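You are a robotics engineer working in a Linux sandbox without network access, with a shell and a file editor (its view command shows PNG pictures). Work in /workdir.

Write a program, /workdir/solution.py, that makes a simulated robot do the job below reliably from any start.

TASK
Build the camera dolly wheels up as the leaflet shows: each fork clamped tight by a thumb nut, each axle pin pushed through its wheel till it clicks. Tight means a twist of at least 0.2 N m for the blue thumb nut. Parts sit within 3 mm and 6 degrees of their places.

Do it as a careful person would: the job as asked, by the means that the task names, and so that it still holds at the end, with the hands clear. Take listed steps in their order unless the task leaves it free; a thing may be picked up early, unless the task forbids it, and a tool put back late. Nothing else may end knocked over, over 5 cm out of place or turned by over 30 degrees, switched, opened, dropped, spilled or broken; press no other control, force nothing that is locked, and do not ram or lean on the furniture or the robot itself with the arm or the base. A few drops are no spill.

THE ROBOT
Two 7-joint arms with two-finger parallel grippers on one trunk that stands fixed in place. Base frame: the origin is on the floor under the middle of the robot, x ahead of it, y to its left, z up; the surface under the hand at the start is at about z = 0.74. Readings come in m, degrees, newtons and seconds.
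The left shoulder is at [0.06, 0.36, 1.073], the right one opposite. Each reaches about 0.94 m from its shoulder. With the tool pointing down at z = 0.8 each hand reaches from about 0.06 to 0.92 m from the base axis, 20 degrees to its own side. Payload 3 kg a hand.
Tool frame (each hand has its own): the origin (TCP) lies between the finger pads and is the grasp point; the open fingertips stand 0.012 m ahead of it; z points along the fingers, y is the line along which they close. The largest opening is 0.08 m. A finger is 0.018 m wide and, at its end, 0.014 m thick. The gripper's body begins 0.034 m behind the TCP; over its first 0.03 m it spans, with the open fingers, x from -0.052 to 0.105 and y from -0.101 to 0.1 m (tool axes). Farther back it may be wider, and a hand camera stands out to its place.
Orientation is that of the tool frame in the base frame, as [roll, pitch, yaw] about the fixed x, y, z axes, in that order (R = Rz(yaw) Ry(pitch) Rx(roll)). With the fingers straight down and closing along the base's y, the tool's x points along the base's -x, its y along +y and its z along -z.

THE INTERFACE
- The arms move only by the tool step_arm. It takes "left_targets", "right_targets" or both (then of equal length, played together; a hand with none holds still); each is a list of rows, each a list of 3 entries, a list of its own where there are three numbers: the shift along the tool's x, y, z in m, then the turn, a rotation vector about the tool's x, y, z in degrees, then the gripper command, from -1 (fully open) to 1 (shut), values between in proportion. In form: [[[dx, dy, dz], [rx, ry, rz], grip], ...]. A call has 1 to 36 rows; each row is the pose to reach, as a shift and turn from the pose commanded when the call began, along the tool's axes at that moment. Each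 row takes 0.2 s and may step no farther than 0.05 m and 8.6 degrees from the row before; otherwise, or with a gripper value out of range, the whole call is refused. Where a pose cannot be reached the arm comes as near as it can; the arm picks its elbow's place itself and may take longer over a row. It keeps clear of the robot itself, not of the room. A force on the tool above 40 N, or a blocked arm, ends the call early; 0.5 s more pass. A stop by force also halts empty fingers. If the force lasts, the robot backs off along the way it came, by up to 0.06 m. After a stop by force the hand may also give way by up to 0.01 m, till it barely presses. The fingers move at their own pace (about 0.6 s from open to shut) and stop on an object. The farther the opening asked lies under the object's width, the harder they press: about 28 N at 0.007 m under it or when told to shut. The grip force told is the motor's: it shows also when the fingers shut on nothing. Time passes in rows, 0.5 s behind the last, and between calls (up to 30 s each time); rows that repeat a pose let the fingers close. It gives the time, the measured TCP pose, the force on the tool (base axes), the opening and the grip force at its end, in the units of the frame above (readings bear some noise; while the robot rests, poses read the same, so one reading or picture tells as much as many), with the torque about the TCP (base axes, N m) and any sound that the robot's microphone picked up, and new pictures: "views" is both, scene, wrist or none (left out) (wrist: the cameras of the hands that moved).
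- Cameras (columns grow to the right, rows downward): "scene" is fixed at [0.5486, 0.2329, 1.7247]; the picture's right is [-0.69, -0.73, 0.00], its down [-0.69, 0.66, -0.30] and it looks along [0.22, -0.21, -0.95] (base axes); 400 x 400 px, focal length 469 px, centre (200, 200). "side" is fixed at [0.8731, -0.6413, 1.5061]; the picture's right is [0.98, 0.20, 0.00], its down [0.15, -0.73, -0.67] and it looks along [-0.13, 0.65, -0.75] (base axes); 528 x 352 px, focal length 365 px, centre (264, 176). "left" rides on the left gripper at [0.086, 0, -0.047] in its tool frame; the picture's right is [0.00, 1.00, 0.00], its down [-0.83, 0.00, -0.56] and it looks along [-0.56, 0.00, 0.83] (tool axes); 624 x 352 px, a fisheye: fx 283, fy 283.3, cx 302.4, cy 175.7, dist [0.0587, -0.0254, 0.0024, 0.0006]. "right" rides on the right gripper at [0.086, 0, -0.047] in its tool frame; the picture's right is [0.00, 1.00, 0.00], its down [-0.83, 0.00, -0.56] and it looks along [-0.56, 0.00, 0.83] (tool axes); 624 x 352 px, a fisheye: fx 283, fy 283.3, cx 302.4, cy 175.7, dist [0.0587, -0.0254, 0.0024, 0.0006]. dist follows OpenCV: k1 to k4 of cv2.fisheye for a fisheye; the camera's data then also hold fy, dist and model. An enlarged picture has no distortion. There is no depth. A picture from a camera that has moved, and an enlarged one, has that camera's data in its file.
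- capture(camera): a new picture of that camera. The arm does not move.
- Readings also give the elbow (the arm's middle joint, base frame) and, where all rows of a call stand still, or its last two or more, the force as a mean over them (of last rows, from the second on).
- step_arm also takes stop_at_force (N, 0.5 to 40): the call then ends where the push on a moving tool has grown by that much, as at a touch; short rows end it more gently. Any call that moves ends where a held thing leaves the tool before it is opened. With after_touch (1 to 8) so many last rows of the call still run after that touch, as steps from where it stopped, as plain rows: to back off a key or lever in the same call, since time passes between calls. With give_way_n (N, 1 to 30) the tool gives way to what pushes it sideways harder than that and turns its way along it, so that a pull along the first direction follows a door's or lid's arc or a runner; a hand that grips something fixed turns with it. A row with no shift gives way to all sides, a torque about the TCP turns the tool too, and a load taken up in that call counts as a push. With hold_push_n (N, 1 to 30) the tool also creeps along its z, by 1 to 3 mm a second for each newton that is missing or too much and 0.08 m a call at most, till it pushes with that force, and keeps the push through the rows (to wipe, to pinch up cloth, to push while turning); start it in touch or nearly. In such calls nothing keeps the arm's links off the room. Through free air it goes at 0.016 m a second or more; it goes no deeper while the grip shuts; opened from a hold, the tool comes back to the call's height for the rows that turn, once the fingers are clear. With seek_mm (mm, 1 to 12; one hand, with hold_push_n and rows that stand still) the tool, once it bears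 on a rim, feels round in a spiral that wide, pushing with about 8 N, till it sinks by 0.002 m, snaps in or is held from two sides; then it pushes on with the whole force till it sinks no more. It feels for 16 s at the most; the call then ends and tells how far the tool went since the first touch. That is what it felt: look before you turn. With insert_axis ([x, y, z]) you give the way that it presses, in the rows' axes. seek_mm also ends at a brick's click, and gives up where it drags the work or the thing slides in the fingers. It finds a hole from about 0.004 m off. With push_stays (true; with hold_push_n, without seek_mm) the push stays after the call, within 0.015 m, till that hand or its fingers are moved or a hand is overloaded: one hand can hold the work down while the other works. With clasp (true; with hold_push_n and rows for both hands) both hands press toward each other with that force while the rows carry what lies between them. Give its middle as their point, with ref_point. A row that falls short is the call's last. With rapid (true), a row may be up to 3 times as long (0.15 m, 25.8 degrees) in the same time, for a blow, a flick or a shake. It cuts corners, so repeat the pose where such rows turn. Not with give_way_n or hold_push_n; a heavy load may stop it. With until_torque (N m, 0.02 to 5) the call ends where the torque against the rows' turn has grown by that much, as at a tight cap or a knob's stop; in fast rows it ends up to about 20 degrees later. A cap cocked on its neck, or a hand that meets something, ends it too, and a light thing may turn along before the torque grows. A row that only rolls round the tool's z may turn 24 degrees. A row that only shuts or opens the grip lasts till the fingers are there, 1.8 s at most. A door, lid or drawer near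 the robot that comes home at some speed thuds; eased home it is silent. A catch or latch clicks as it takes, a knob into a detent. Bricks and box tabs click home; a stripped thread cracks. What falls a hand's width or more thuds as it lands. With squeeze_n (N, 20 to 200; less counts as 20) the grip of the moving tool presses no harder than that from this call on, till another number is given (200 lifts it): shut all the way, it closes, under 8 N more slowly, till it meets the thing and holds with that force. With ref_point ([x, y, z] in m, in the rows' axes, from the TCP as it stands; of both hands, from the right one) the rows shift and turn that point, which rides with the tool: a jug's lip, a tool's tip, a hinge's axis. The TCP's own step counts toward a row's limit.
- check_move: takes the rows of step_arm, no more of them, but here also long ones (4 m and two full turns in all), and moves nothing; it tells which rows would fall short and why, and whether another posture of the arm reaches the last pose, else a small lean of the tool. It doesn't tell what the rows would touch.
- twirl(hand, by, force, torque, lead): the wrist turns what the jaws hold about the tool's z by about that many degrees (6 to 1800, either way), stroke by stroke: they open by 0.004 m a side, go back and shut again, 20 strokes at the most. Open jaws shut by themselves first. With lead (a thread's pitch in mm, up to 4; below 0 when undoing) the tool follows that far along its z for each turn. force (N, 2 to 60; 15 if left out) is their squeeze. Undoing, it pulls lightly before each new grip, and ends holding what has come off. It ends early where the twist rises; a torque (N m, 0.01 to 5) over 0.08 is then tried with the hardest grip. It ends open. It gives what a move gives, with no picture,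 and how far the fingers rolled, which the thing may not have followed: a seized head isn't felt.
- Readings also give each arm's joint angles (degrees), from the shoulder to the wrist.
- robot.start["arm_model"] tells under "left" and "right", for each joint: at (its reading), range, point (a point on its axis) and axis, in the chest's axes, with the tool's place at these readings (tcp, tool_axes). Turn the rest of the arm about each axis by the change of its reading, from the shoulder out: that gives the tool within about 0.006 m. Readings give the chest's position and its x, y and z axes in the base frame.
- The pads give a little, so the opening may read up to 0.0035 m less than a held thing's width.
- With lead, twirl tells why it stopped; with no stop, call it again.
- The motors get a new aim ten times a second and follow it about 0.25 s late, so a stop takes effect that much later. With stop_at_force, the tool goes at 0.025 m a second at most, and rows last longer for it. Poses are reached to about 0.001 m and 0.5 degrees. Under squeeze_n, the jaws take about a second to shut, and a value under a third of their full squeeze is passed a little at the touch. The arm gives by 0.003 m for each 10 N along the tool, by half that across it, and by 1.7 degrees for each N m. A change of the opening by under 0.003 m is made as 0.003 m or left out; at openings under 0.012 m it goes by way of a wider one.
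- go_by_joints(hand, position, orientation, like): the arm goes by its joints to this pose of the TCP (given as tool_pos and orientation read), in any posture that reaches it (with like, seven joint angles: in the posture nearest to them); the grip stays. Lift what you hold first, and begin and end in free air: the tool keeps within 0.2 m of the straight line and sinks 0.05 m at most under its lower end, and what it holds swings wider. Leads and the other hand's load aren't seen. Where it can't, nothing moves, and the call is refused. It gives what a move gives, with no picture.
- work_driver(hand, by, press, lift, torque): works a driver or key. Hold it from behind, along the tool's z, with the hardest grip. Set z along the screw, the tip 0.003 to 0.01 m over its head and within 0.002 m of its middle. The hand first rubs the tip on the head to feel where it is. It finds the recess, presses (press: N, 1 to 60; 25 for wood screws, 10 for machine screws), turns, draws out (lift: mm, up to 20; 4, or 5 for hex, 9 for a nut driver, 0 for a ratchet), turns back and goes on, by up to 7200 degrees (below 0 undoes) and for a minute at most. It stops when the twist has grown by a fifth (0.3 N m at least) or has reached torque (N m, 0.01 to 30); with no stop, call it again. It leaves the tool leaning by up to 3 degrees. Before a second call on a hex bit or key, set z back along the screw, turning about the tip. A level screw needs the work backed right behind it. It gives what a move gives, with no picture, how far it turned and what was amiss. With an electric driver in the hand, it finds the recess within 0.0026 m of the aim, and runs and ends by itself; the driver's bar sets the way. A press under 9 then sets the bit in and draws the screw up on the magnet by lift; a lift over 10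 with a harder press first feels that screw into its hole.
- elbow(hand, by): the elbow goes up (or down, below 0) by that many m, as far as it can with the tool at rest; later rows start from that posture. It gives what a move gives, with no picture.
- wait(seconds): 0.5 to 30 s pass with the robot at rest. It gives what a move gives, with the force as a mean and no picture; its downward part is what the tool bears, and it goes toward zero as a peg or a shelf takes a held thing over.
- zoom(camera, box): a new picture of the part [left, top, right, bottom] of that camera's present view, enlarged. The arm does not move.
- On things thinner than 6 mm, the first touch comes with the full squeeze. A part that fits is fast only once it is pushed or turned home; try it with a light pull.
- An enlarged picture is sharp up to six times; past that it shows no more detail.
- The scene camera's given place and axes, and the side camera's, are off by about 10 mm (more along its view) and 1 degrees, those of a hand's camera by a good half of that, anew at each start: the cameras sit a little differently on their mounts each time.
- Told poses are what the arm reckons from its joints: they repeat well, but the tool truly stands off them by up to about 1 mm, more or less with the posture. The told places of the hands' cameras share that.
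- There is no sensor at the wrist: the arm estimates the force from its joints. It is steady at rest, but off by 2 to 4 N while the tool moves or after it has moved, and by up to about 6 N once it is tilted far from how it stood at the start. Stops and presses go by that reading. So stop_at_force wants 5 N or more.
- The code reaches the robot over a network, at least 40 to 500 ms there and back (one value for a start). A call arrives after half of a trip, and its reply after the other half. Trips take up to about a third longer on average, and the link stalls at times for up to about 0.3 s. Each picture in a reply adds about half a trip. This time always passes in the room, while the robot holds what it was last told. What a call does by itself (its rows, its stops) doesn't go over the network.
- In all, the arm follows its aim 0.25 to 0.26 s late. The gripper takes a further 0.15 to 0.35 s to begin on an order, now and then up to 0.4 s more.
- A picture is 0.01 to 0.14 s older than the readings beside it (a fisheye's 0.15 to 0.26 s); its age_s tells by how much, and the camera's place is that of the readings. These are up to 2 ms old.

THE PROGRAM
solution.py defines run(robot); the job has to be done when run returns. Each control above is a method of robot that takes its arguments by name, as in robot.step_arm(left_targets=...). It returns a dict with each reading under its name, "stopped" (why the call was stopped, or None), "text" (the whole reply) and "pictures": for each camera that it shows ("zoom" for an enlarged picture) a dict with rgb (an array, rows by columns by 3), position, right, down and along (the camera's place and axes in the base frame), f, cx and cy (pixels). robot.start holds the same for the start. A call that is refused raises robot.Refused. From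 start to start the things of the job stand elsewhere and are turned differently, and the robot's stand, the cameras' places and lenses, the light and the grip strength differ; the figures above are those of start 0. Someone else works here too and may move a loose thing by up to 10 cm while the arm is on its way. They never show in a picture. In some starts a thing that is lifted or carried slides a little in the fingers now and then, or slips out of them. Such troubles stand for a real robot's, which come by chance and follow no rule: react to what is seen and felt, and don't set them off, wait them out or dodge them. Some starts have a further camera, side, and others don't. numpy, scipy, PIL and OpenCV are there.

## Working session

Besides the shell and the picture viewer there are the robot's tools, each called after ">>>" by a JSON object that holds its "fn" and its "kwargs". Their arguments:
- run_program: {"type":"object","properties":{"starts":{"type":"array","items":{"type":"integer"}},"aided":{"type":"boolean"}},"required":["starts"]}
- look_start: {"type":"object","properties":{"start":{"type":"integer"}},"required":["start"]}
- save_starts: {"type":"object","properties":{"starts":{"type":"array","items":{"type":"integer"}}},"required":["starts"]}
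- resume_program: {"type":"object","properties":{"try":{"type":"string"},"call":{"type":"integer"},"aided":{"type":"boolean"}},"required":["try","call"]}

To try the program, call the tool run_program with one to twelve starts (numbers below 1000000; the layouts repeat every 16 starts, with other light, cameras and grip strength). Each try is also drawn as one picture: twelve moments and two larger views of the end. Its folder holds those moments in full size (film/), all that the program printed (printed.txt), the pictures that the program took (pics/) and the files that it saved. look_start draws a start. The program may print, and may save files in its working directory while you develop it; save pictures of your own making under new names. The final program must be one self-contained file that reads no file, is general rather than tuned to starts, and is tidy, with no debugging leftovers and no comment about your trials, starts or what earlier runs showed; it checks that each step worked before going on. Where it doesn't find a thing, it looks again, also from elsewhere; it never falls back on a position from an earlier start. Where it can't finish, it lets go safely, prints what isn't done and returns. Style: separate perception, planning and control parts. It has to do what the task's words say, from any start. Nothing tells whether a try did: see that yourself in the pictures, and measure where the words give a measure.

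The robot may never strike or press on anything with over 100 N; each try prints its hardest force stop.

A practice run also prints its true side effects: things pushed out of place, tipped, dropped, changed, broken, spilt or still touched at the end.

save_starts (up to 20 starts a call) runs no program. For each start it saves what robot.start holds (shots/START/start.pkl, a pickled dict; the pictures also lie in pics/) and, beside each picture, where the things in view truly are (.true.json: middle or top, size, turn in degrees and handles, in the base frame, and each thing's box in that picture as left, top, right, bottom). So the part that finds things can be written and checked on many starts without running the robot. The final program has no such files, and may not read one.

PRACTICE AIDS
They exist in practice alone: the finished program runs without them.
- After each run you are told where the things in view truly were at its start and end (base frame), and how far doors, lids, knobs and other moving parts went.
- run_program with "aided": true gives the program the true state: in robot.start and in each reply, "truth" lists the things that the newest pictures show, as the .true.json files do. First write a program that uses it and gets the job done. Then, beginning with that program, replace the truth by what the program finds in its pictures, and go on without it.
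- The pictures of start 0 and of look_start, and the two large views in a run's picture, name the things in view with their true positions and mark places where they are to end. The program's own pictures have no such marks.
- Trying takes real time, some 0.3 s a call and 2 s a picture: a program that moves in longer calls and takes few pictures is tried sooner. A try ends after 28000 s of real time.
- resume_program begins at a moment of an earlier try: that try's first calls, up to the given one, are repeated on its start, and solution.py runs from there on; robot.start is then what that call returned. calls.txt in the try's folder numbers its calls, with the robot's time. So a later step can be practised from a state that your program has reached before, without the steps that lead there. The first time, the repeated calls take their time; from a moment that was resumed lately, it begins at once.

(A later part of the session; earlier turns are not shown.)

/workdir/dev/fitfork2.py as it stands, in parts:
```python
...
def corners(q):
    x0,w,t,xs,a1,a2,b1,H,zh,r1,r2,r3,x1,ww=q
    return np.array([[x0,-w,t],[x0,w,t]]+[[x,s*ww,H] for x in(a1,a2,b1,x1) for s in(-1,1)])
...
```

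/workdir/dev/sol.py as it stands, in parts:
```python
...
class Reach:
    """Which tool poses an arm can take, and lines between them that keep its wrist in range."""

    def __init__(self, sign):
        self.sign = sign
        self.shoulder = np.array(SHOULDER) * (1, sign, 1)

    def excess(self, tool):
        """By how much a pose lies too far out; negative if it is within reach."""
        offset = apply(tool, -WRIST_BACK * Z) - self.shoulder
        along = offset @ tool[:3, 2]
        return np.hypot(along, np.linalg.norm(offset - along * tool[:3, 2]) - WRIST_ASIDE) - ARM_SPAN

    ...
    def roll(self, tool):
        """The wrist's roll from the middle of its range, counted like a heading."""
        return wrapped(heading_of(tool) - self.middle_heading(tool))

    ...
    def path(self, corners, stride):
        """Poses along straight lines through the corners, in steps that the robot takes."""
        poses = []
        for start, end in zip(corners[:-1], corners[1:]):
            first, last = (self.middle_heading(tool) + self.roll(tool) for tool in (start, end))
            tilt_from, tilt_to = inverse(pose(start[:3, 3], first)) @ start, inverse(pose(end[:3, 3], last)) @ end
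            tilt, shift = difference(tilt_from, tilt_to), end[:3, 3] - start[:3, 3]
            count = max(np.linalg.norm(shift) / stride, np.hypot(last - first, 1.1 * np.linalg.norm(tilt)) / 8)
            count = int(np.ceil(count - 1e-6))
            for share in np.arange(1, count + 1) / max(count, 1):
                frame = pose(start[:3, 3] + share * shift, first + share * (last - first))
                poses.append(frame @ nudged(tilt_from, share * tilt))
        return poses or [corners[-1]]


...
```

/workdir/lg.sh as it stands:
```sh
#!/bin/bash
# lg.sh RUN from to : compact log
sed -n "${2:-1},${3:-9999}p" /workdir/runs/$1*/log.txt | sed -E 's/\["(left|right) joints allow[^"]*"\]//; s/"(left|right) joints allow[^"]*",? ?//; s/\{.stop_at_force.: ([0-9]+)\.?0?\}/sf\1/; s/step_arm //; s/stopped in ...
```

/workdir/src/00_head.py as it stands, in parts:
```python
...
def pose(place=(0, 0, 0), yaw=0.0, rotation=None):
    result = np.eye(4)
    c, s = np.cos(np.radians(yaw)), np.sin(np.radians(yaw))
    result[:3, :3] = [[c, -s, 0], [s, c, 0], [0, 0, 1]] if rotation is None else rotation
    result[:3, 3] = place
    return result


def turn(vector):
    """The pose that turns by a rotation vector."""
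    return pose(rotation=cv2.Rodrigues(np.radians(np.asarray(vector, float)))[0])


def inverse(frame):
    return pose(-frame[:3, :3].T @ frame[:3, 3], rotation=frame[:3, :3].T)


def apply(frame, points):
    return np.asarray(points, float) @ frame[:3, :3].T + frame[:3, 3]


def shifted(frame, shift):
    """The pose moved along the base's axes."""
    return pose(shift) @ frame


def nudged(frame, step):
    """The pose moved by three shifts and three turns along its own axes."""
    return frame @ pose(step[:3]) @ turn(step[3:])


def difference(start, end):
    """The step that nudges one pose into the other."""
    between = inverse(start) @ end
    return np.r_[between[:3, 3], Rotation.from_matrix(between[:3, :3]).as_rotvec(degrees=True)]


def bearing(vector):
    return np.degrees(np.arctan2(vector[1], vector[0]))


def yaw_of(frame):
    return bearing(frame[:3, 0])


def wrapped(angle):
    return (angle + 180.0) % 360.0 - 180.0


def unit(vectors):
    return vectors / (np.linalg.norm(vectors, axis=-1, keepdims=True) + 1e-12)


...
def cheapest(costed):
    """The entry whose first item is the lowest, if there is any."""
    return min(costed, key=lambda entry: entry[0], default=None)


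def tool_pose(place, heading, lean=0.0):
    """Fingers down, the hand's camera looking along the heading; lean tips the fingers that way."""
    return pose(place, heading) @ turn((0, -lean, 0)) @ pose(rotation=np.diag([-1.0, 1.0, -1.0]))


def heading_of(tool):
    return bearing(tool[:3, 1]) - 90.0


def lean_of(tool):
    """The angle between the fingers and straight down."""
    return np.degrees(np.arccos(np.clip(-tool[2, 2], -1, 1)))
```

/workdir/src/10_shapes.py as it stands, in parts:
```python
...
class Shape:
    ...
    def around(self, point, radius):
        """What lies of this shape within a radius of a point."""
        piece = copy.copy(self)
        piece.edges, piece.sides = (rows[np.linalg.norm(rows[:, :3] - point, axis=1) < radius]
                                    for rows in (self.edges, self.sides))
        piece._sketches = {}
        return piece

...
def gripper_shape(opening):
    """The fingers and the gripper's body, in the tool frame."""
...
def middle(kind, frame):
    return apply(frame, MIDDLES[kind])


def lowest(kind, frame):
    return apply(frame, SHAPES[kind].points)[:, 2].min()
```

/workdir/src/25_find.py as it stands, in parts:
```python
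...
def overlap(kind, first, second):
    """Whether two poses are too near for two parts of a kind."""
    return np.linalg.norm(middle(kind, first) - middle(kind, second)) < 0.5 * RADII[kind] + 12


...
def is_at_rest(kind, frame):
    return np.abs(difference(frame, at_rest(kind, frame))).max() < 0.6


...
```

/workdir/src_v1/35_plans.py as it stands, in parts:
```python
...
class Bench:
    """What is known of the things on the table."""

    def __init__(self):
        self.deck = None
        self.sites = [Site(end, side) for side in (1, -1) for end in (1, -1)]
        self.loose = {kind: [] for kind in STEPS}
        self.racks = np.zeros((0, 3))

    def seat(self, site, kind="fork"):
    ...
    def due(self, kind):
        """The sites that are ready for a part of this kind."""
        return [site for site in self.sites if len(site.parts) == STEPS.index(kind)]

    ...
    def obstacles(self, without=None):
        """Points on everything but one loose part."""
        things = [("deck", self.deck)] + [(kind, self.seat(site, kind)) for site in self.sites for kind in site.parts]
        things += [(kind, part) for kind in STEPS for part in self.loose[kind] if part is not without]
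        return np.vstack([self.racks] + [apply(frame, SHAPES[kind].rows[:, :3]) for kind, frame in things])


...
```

```bash
cd /workdir && grep -h -i "twirl" runs/0*/calls.txt | sort | uniq | head -12 | cut -c1-250; grep -h -i -A1 "rolled" runs/0*/printed.txt runs/0*/log.txt 2>/dev/null | cut -c1-420 | head -14; grep -n "set_down .* fork" runs/016_start16/log.txt | cut -d: -f1 | while read n; do ./lg.sh 016_start16 $((n-2)) $((n+3)) | cut -c1-140; done
```

```text
150 400.6 s twirl
37 86.7 s twirl
39 137.5 s twirl
41 187.3 s twirl
43 243.1 s twirl
   >> ['left_mean force: [0.64, -1.71, 0.83]', 'left_joint angles: [11.9, 70.7, 26.0, 54.3, -29.1, 60.0, -164.2]', 'fingers rolled: 720.0', 'strokes: 5'] ['stopped', 'text', 'time_s', 'fingers rolled', 'strokes', 'truth', 'pictures']
   zoom [223. 206. 343. 326.] 1289.7 417.6 -133.9 (624, 624, 3)
--
   >> ['left_mean force: [1.15, -1.73, 0.75]', 'left_joint angles: [11.6, 70.4, 26.1, 54.8, -28.8, 59.7, -165.0]', 'fingers rolled: 720.0', 'strokes: 5'] ['stopped', 'text', 'time_s', 'fingers rolled', 'strokes', 'truth', 'pictures']
   zoom [224. 203. 344. 323.] 1298.0 407.2 -125.4 (624, 624, 3)
--
   >> ['left_mean force: [0.79, -2.09, 0.05]', 'left_joint angles: [11.3, 70.4, 26.6, 55.1, -29.0, 59.4, -164.9]', 'fingers rolled: 720.0', 'strokes: 5'] ['stopped', 'text', 'time_s', 'fingers rolled', 'strokes', 'truth', 'pictures']
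   zoom [222. 204. 342. 324.] 1293.2 422.8 -130.2 (624, 624, 3)
--
   >> ['left_mean force: [0.24, -0.37, 0.33]', 'left_joint angles: [11.0, 69.8, 26.8, 56.2, -29.2, 59.0, -164.7]', 'fingers rolled: 720.0', 'strokes: 5'] ['stopped', 'text', 'time_s', 'fingers rolled', 'strokes', 'truth', 'pictures']
   zoom [221. 199. 341. 319.] 1309.0 428.5 -103.7 (624, 624, 3)
--
   >> ['left_mean force: [0.74, -0.43, -0.33]', 'fingers rolled: 2.0', 'strokes: 2', 'stopped: the twist at the wrist rose to the torque asked for']
([0.762, 0.02, 0.761], -140.0)
 119.8 #40 held_pose 16 fork 0.84 [-0. -0. -0.2 0.5 0. -0.1] at [751.7 -82. 769.6] -112.0 col 1.00
 119.8 #40 relocate 16 deck 0.59 [-0.3 0.3 -0.4 -0. -0. 0.7] at [799.6 -48.3 739.6] 68.6 col 1.00
 119.8 #40 == set_down right fork 15.0 1.8
 121.4 #41 r 2 [ 705.3 -123.7 799. ] hd -21.4 F [1.6, -2.7, -1.2] Tz -0.1 w 29.9/42 j7 39.7 
 122.4 #42 r 2 [ 705.9 -124.5 792.8] hd -21.4 F [1.8, -3.6, -1.8] Tz -0.02 w 29.9/42 j7 39.2 
 124.2 #43 r 6 sf8 [ 706.5 -124. 778. ] hd -21.4 F [1.3, -1.6, 0.4] Tz 0.04 w 29.9/42 j7 39.4 TOUCH6
 192.5 #72 held_pose 22 fork 0.83 [ 0.4 0.8 0.5 0.7 0.2 -0.2] at [737.5 30.7 770.8] 67.7 col 1.00
 192.5 #72 relocate 22 deck 0.64 [ 0.6 0.8 -0.2 0. 0. 0.1] at [799.8 -47.8 739.8] 67.9 col 1.00
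 192.5 #72 == set_down left fork 15.0 1.8
 194.1 #73 l 2 [783.6 71.1 798.3] hd 157.8 F [0.7, -0.1, -1.1] Tz -0.07 w 29.9/42 j7 -171.5 
 195.1 #74 l 2 [783.8 71.6 793.2] hd 158.3 F [0.2, -0.1, -0.7] Tz -0.01 w 29.9/42 j7 -170.5 
 196.2 #75 l 6 sf8 [783.5 71.9 789.7] hd 158.2 F [0.6, -0.1, -1.1] Tz 0.06 w 29.9/42 j7 -170.8 TOUCH3
 198.6 #78 held_pose 23 fork 0.86 [ 0.4 0.9 0.5 0.7 0.3 -0.2] at [735.5 32.2 770.3] 67.4 col 1.00
 198.6 #78 relocate 23 deck 0.48 [ 1.3 0.2 -0.1 -0. 0. 0.1] at [800.1 -46.5 739.8] 68.0 col 1.00
 198.6 #78 == set_down left fork 15.0 1.8
 200.2 #79 l 2 [784.3 73.4 798.7] hd 158.6 F [-0.2, 0.4, -2.0] Tz -0.04 w 29.9/42 j7 -170.7 
 201.2 #80 l 2 [783.5 72.5 793. ] hd 158.1 F [0.3, 0.1, -1.8] Tz -0.02 w 29.9/43 j7 -170.6 
 203.0 #81 l 6 sf8 [783.6 72.2 779.3] hd 158.0 F [0.3, -0.1, -1.9] Tz -0.04 w 29.9/42 j7 -171.1 TOUCH6
 363.3 #139 held_pose 37 fork 0.79 [-0.4 0. 0.5 -0.8 -0.3 -0.1] at [746.8 -19. 770.4] 103.9 col 1.00
 363.3 #139 relocate 37 deck 0.54 [ 1.7 2.8 -0.1 0. 0. -0.4] at [671.4 -87.1 739.9] 103.7 col 1.00
 363.3 #139 == set_down left fork 15.0 1.8
 364.9 #140 l 2 [705.5 29.5 798.5] hd 14.0 F [-0.1, 1.0, -1.1] Tz -0.03 w 29.9/42 j7 36.7 
 365.9 #141 l 2 [705.6 30. 791.9] hd 13.5 F [0.0, 1.1, -1.4] Tz 0.04 w 29.9/42 j7 36.6 
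 367.0 #142 l 6 sf8 [705.5 29.8 789.7] hd 13.5 F [0.2, 1.5, -0.1] Tz 0.01 w 29.9/42 j7 36.5 TOUCH3
 369.4 #145 held_pose 38 fork 0.76 [-0.4 0.1 0.6 -0.9 -0.2 -0.1] at [745. -17. 770.7] 103.9 col 1.00
 369.4 #145 relocate 38 deck 0.62 [-1.8 -1.5 -0.2 0. 0. 0.3] at [673.3 -88.5 739.8] 104.1 col 1.00
 369.4 #145 == set_down left fork 15.0 1.8
 371.0 #146 l 2 [705.8 27.5 798. ] hd 14.0 F [0.2, 0.4, -2.3] Tz -0.09 w 29.9/42 j7 37.4 
 372.0 #147 l 2 [706.7 28.6 791.9] hd 14.0 F [0.0, 0.6, -2.6] Tz 0.1 w 29.9/42 j7 36.9 
 373.9 #148 l 6 sf8 [706.9 28. 777.3] hd 14.5 F [1.1, -0.3, 0.0] Tz 0.11 w 29.9/42 j7 37.5 TOUCH6
```

```bash
cd /workdir && cat > src/30_planning.py <<'EOF'
# ----------------------------------------------------------------------------------------------
# Planning: what the arms reach and what is known of the table
# ----------------------------------------------------------------------------------------------

SHOULDER = (60.0, 360.0, 1073.0)
WRIST_BACK = 207.0
WRIST_ASIDE = 88.0
ARM_SPAN = 703.0
ROLL_MIDDLE = -45.0
ROLL_SPAN = 150.0

STEPS = ("fork", "nut", "wheel", "pin")
SEATS = {"fork": pose(), "nut": pose((0, 0, NUT_SEAT_Z)), "wheel": pose((SLOT_X, 0, AXLE_Z)),
         "pin": pose((WALLS[-1], 0, AXLE_Z))}

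# The room that a rack takes round a part that it holds: along x, along y, and its height.
RACKS = {"wheel": ((-30, 30), (-42, 42), 24), "pin": ((-62, 46), (-30, 30), 5)}


class Reach:
    """Which tool poses an arm can take, and lines between them that keep its wrist in range."""

    def __init__(self, sign):
        self.sign = sign
        self.shoulder = np.array(SHOULDER) * (1, sign, 1)

    def excess(self, tool):
        """By how much a pose lies too far out; negative if it is within reach."""
        offset = tool[:3, 3] - WRIST_BACK * tool[:3, 2] - self.shoulder
        along = offset @ tool[:3, 2]
        return np.hypot(along, np.linalg.norm(offset - along * tool[:3, 2]) - WRIST_ASIDE) - ARM_SPAN

    def middle_heading(self, tool):
        return bearing(tool[:3, 3] - self.shoulder) + self.sign * ROLL_MIDDLE

    def roll(self, tool):
        """The wrist's roll from the middle of its range, counted like a heading."""
        return wrapped(heading_of(tool) - self.middle_heading(tool))

    def twist(self, tool):
        """How far the hand is turned from looking straight out from the shoulder."""
        return abs(self.roll(tool) + self.sign * ROLL_MIDDLE)

    def allows(self, *tools):
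        for tool in tools:
            sideways = np.cross(Z, unit((tool[:3, 3] - self.shoulder) * (1, 1, 0))) @ tool[:3, 2]
            if self.excess(tool) > 0 or abs(self.roll(tool)) > ROLL_SPAN - np.degrees(abs(sideways)):
                return False
        return True

    def path(self, corners, stride):
        """Poses along straight lines through the corners, in steps that the robot takes."""
        poses = []
        for start, end in zip(corners[:-1], corners[1:]):
            first, last = (self.middle_heading(tool) + self.roll(tool) for tool in (start, end))
            tilt_from, tilt_to = inverse(pose(start[:3, 3], first)) @ start, inverse(pose(end[:3, 3], last)) @ end
            tilt, shift = difference(tilt_from, tilt_to), end[:3, 3] - start[:3, 3]
            angle = abs(last - first) + np.linalg.norm(tilt)
            count = int(np.ceil(max(np.linalg.norm(shift) / stride, angle / 8.3) - 1e-6))
            for share in np.arange(1, count + 1) / max(count, 1):
                frame = pose(start[:3, 3] + share * shift, first + share * (last - first))
                poses.append(frame @ nudged(tilt_from, share * tilt))
        return poses or [corners[-1]]


class Site:
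    """One corner of the deck: the kinds of part mounted there, and whether the next is set on already."""

    def __init__(self, end, side):
        self.offset = pose((end * STUD_AT[0], side * STUD_AT[1], DECK_TOP), 0 if end > 0 else 180)
        self.landmarks = SHAPES["deck"].around(apply(self.offset, 25 * X), 62.0)
        self.name = ("near " if side > 0 else "far ") + ("left" if end > 0 else "right")
        self.parts = []
        self.begun = False


class Bench:
    """What is known of the things on the table."""

    def __init__(self):
        self.deck = None
        self.sites = [Site(end, side) for side in (1, -1) for end in (1, -1)]
        self.loose = {kind: [] for kind in STEPS}
        self.racked = []
        self.failed_grasps = []

    def seat(self, site, kind="fork"):
        return self.deck @ site.offset @ SEATS[kind]

    def due(self, kind):
        """The sites that are ready for a part of this kind."""
        return [site for site in self.sites if len(site.parts) == STEPS.index(kind)]

    def lacks(self, kind):
        """Whether fewer parts of a kind are known than are still needed."""
        return len(self.loose[kind]) < sum(kind not in site.parts and not site.begun for site in self.sites)

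    def mounted(self):
        return [(kind, self.seat(site, kind)) for site in self.sites for kind in site.parts]

    def things(self, without=None):
        """The kinds and poses of all that is known, but for one loose part."""
        loose = [(kind, part) for kind in STEPS for part in self.loose[kind] if part is not without]
        return [("deck", self.deck)] + self.mounted() + loose

    def knows(self, kind, part):
        return any(other == kind and overlap(kind, part, frame) for other, frame in self.things())

    def note(self, kind, part):
        self.loose[kind].append(part)
        if kind in RACKS and is_at_rest(kind, part):
            self.racked.append((kind, part))

    def forget(self, kind, part, gone=False):
        """Strikes a loose part off the list, and the rack round it if it is gone from its place."""
        self.loose[kind] = [other for other in self.loose[kind] if other is not part]
        self.racked = [entry for entry in self.racked if not (gone and entry[1] is part)]

    def rack_points(self):
        points = [np.zeros((0, 3))]
        for kind, part in self.racked:
            xs, ys, top = RACKS[kind]
            grid = itertools.product(np.linspace(*xs, 11), np.linspace(*ys, 9), [top - REST_Z[kind]])
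            points.append(apply(part, list(grid)))
        return np.vstack(points)

    def obstacles(self, without=None):
        """Points on everything but one loose part."""
        points = [apply(frame, SHAPES[kind].points) for kind, frame in self.things(without)]
        return np.vstack(points + [self.rack_points()])


EOF
cat > src/32_grasps.py <<'EOF'
# ----------------------------------------------------------------------------------------------
# Planning: grasps and moves
# ----------------------------------------------------------------------------------------------

# A grip is the tool's pose in a part's frame. These are the ones with which the parts are mounted.
GRIPS = {"fork": [tool_pose((SLOT_X, 0, 30.0), heading) for heading in (90, -90)],
         "nut": [tool_pose((0, 0, 15.5), 0)],
         "wheel": [tool_pose((0, 0, 23.0), 90)],
         "pin": [tool_pose((PIN_HEAD / 2, 0, 6.5), 180)]}
WIDTHS = {"fork": 30.0, "nut": 25.0, "wheel": 18.0, "pin": 15.0}
SEAT_YAWS = {"fork": (0,), "nut": (90, -90), "wheel": (0, 180), "pin": (0,)}
HOVERS = {"fork": (-34, 0, -22), "nut": (-12, 0, -24), "wheel": (-22, 0, -42), "pin": (-35, 0, -48)}

# Where a toppled part can be pinched: the point, the line along which the fingers close, the width.
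PINCHES = {"fork": [((SLOT_X, 0, z), X, 30.0) for z in (18, 30)] + [((x, 0, 2), Y, 38.0) for x in (12, 26)],
           "nut": [((0, 0, 10), Y, 25.0)],
           "wheel": [((0, 0, 12), X, 18.0), ((0, 0, 0), Y, 50.0)],
           "pin": [((PIN_HEAD / 2, 0, 0), Y, 15.0)]}

HAND_BOXES = [((-52, -101, -110), (52, 101, -34)), ((0, -35, -80), (105, 35, -34))]
GAPE = 15.0
LOOK_HEIGHT = 62.0
MOST_LEAN = 45

Grasp = namedtuple("Grasp", "cost tool grip width")


def hand_boxes(width):
    """The room that the hand takes when it is opened for a thing of this width."""
    return np.array(gripper_shape(width + GAPE).boxes + HAND_BOXES, float)


def hand_bottom(tool, width):
    return tool[2, 3] + (hand_boxes(width) * tool[2, :3]).min(1).sum(1).min()


def clearance(tool, width, obstacles):
    """The least room between the open hand and the obstacles."""
    points = apply(inverse(tool), obstacles)
    points = points[np.abs(points).max(1) < 135]
    gaps = [np.maximum(np.maximum(low - points, points - high), 0) for low, high in hand_boxes(width)]
    return np.linalg.norm(gaps, axis=2).min(initial=25.0)


def spins(kind, part):
    """The poses of a part that cannot be told from this one."""
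    if kind == "fork":
        return [part]
    axis = part[:3, 2 if kind == "nut" else 0]
    level = unit(np.cross(Z, axis) + 1e-6 * np.cross(axis, X))
    if kind == "nut":
        first = pose(part[:3, 3], rotation=np.column_stack([np.cross(level, axis), level, axis]))
        return [first @ pose(yaw=angle) for angle in range(0, 360, 15)]
    first = pose(part[:3, 3], rotation=np.column_stack([axis, level, np.cross(axis, level)]))
    flips = (0, 180) if kind == "wheel" else (0,)
    step = 5 if abs(axis[2]) < 0.7 else 30
    return [first @ pose(yaw=flip) @ turn(angle * X) for flip in flips for angle in range(0, 360, step)]


def tilt_of(kind, part):
    """How far a part is tipped from the way that it is mounted."""
    upright = part[2, 2] if kind in ("fork", "nut") else np.hypot(part[2, 1], part[2, 2])
    return np.degrees(np.arccos(np.clip(upright, -1, 1)))


def can_approach(reach, tool):
    return lean_of(tool) <= MOST_LEAN + 0.5 and reach.allows(tool, tool @ pose(-LOOK_HEIGHT * Z), shifted(tool, 32 * Z))


def grasp_cost(bench, reach, tool, room):
    """What speaks against a grasp: little room, a leaning or twisted hand, and having failed before."""
    steps = [difference(failed, tool) for failed in bench.failed_grasps]
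    repeats = sum(np.linalg.norm(step[:3]) < 12 and np.linalg.norm(step[3:]) < 25 for step in steps)
    return 0.5 * max(0, 12 - room) ** 2 + lean_of(tool) / 4 + reach.twist(tool) / 30 + 40 * repeats


def mounting_grasps(bench, reach, kind, part):
    """The grasps of a loose part with which it can be mounted straight away."""
    obstacles, floor, width, grasps = bench.obstacles(part), lowest(kind, part), WIDTHS[kind], []
    for spun, grip in itertools.product(spins(kind, part), GRIPS[kind]):
        tool = spun @ grip
        if can_approach(reach, tool) and hand_bottom(tool, width) > floor - 0.5:
            room = clearance(tool, width, obstacles)
            if room >= 2:
                grasps.append(Grasp(grasp_cost(bench, reach, tool, room), tool, grip, width))
    return grasps


def laying(kind, grip, width):
    """How a held part is laid down most nearly upright: the cost, the tool's lean and its height."""
    options = []
    for lean in range(-MOST_LEAN, MOST_LEAN + 1, 5):
        tool = tool_pose((0, 0, 0), 0, lean)
        part = tool @ inverse(grip)
        bottom = lowest(kind, part)
        drop = max(0.0, bottom - hand_bottom(tool, width) + 1.5)
        options.append((tilt_of(kind, part) + 3 * drop + abs(lean) / 20, lean, TABLE_Z - bottom + drop))
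    return cheapest(options)


def pinch_poses(kind, part):
    """Tool poses that pinch a part however it lies, clear of what it lies on, each with the width."""
    floor = lowest(kind, part) + 2.0
    for spun, (point, line, width), sign in itertools.product(spins(kind, part), PINCHES[kind], (1, -1)):
        across = sign * spun[:3, :3] @ line
        if abs(across[2]) > 0.35 or (kind == "wheel" and width < 20 and spun[2, 2] < 0.995):
            continue
        down = unit(across[2] * across - Z)
        plumb = pose(apply(spun, point), rotation=np.column_stack([np.cross(across, down), across, down]))
        for lean in range(-MOST_LEAN, MOST_LEAN + 1, 10):
            tool = plumb @ turn(lean * Y)
            rise = max(0.0, floor - hand_bottom(tool, width))
            if rise * abs(tool[2, 0]) < 7.5 and rise * abs(tool[2, 2]) < 10:
                yield shifted(tool, rise * Z), width


def righting_grasps(bench, reach, kind, part):
    """The grasps of a loose part with which it can be laid down elsewhere, as upright as may be."""
    obstacles, grasps = np.vstack([bench.obstacles(part), apply(part, SHAPES[kind].points)]), []
    for tool, width in pinch_poses(kind, part):
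        if can_approach(reach, tool):
            grip, room = inverse(part) @ tool, clearance(tool, width, obstacles)
            cost = grasp_cost(bench, reach, tool, room) + laying(kind, grip, width)[0] + 60 * (room < 1)
            grasps.append(Grasp(cost, tool, grip, width))
    return grasps


def any_grasps(bench, reach, kind, part):
    return mounting_grasps(bench, reach, kind, part) or righting_grasps(bench, reach, kind, part)


def placings(reach, kind, seat, grip):
    """The turns of a part about the vertical with which an arm can bring it to its seat, each with a cost."""
    options = []
    for yaw in SEAT_YAWS[kind]:
        tool = seat @ pose(yaw=yaw) @ grip
        if reach.allows(tool, tool @ pose(HOVERS[kind])):
            options.append((-reach.roll(tool) if kind == "nut" else reach.twist(tool), yaw))
    return options


def grasps_for(bench, reach, kind, site, grasps):
    return [grasp for grasp in grasps if placings(reach, kind, bench.seat(site, kind), grasp.grip)]


def next_move(bench, arms, kind, active):
    """The cheapest way to mount one more part of a kind: the cost, the arm, the loose part and the site."""
    moves, midline = [], bench.deck[1, 3]
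    for arm, part in itertools.product(arms, bench.loose[kind]):
        grasps, place = mounting_grasps(bench, arm.reach, kind, part), middle(kind, part)
        for site in bench.due(kind):
            grasp, seat = cheapest(grasps_for(bench, arm.reach, kind, site, grasps)), bench.seat(site)[:3, 3]
            if grasp:
                across = sum(max(0, -arm.reach.sign * (spot[1] - midline)) for spot in (place, seat))
                order = abs(place[1] - midline) if kind == "fork" else 10 * (arm is not active)
                moves.append((grasp.cost + across + order + seat[0] / 20, arm, part, site))
    return cheapest(moves)


def next_shift(bench, arms, kind, parts):
    """The cheapest way to take up one of these parts so as to lay it down better: the cost, arm and part."""
    return cheapest((grasp.cost, arm, part) for arm, part in itertools.product(arms, parts)
                    for grasp in any_grasps(bench, arm.reach, kind, part))


def spare_place(bench, arm, users):
    """The tool's pose for laying the held part on a free spot, if it can be within one of these arms' reach."""
    kind, grip, width = arm.load
    _, lean, height = laying(kind, grip, width)
    obstacles, spots, options = bench.obstacles(), [], []
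    for spot in itertools.product(range(610, 881, 30), range(-420, 421, 30), [TABLE_Z]):
        room = np.linalg.norm(obstacles[:, :2] - spot[:2], axis=1).min() - RADII[kind]
        excess = min(user.reach.excess(tool_pose(spot + 20 * Z, 0)) for user in users)
        if room > 8 and not intrusion([bench.deck], [spot], 0) and arm.reach.excess(tool_pose(spot, 0)) < 0:
            way = np.linalg.norm(spot - arm.tool[:3, 3])
            spots.append((way / 8 + max(0, 55 - room) + 2 * max(0, excess + 25) + max(0, 660 - spot[0]) / 5, spot))
    for (cost, spot), heading in itertools.product(sorted(spots)[:15], range(0, 360, 30)):
        tool = tool_pose((0, 0, height), heading, lean)
        tool = shifted(tool, (spot - middle(kind, tool @ inverse(grip))) * (1, 1, 0))
        if can_approach(arm.reach, tool):
            room = clearance(tool, width, obstacles)
            options.append((cost + 0.5 * max(0, 15 - room) ** 2 + abs(abs(arm.reach.roll(tool)) - 75) / 15, tool))
    return cheapest(options)


EOF
cat > src/35_drag.py <<'EOF'
# ----------------------------------------------------------------------------------------------
# Planning: drawing the deck within reach
# ----------------------------------------------------------------------------------------------

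DRAG_RADIUS = 130.0
NEAREST_DECK_X = 665.0
REACH_MARGIN = 15.0
WORK_SPOTS = ((0, 0, 19), (SLOT_X, 0, 30), (WALLS[-1] + PIN_SHAFT + 20, 0, 38))

Pull = namedtuple("Pull", "cost arm site grip width shift in_the_way")


def site_excess(deck, site, arm):
    """By how much the work at a site lies beyond an arm's reach."""
    return max(arm.reach.excess(tool_pose(spot, 0)) for spot in apply(deck @ site.offset, WORK_SPOTS))


def own_arm(deck, site, arms):
    """The arm on the side to which a site's fork points."""
    return max(arms, key=lambda arm: arm.reach.sign * (deck @ site.offset)[1, 0])


def dragged(deck, site, shift, steps=5):
    """The deck's poses as it is pulled along a straight line: it swings about a stud, not about a fork."""
    poses, stud = [], site.offset[:3, 3] * (1, 1, 0)
    for _ in range(steps):
        lever, step = deck[:3, :3] @ stud, shift / steps
        swing = np.degrees((lever[0] * step[1] - lever[1] * step[0]) / (DRAG_RADIUS ** 2 + lever @ lever))
        deck = pose(deck[:3, 3] + lever + step, yaw_of(deck) + swing * ("nut" not in site.parts)) @ pose(-stud)
        poses.append(deck)
    return poses


def intrusion(decks, points, margin):
    """How far the deck, grown by a margin, runs into a set of points."""
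    depths = [(np.add(DECK_HALF, margin) - np.abs(apply(inverse(deck), points)[:, :2])).min(1) for deck in decks]
    return np.max(depths, initial=0.0)


def handles(site):
    """The grips by which the deck can be pulled at a site, and the width that they hold."""
    if "nut" not in site.parts:
        return [tool_pose((0, 0, 17.5), heading) for heading in (0, 180)], 2 * STUD_RADIUS
    return ([] if "pin" in site.parts else GRIPS["fork"]), WIDTHS["fork"]


def next_pull(bench, arms, kind):
    """The pull that best brings the sites within reach while the deck runs into little."""
    loose = [(other, part, apply(part, SHAPES[other].points[::4])) for other in STEPS for part in bench.loose[other]
             if other not in RACKS]
    racks, pulls = bench.rack_points()[::3], []
    for site, shift in itertools.product(bench.sites, itertools.product(range(-168, 1, 12), range(-84, 85, 12))):
        shift, (grips, width) = np.r_[shift, 0.0], handles(site)
        tools = [(arm, grip, bench.seat(site) @ grip) for arm in arms for grip in grips]
        holds = [(arm.reach.twist(tool) / 60 + max(0, -arm.reach.sign * tool[1, 3]) / 10, arm, grip)
                 for arm, grip, tool in tools if arm.reach.allows(tool, shifted(tool, shift))]
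        decks = dragged(bench.deck, site, shift) if holds else None
        if not holds or decks[-1][0, 3] < NEAREST_DECK_X:
            continue
        short = {other: site_excess(decks[-1], other, own_arm(decks[-1], other, arms)) + REACH_MARGIN
                 for other in bench.sites}
        if min(short[other] for other in bench.due(kind)) > 0:
            continue
        depths = [(intrusion(decks, points, 8), other, part) for other, part, points in loose]
        cost, arm, grip = cheapest(holds)
        cost += sum(25 + excess / 2 for excess in short.values() if excess > 0) + np.linalg.norm(shift) / 10
        cost += 3 * sum(depth for depth, _, _ in depths) + 10 * intrusion(decks, racks, 4)
        cost += 0.4 * abs(yaw_of(decks[-1]) - 90)
        pulls.append(Pull(cost, arm, site, grip, width, shift, [entry[1:] for entry in depths if entry[0] > 14]))
    return cheapest(pulls)


EOF
git init -q . 2>/dev/null; rm src/35_plans.py; echo ok
```

```text
ok
```

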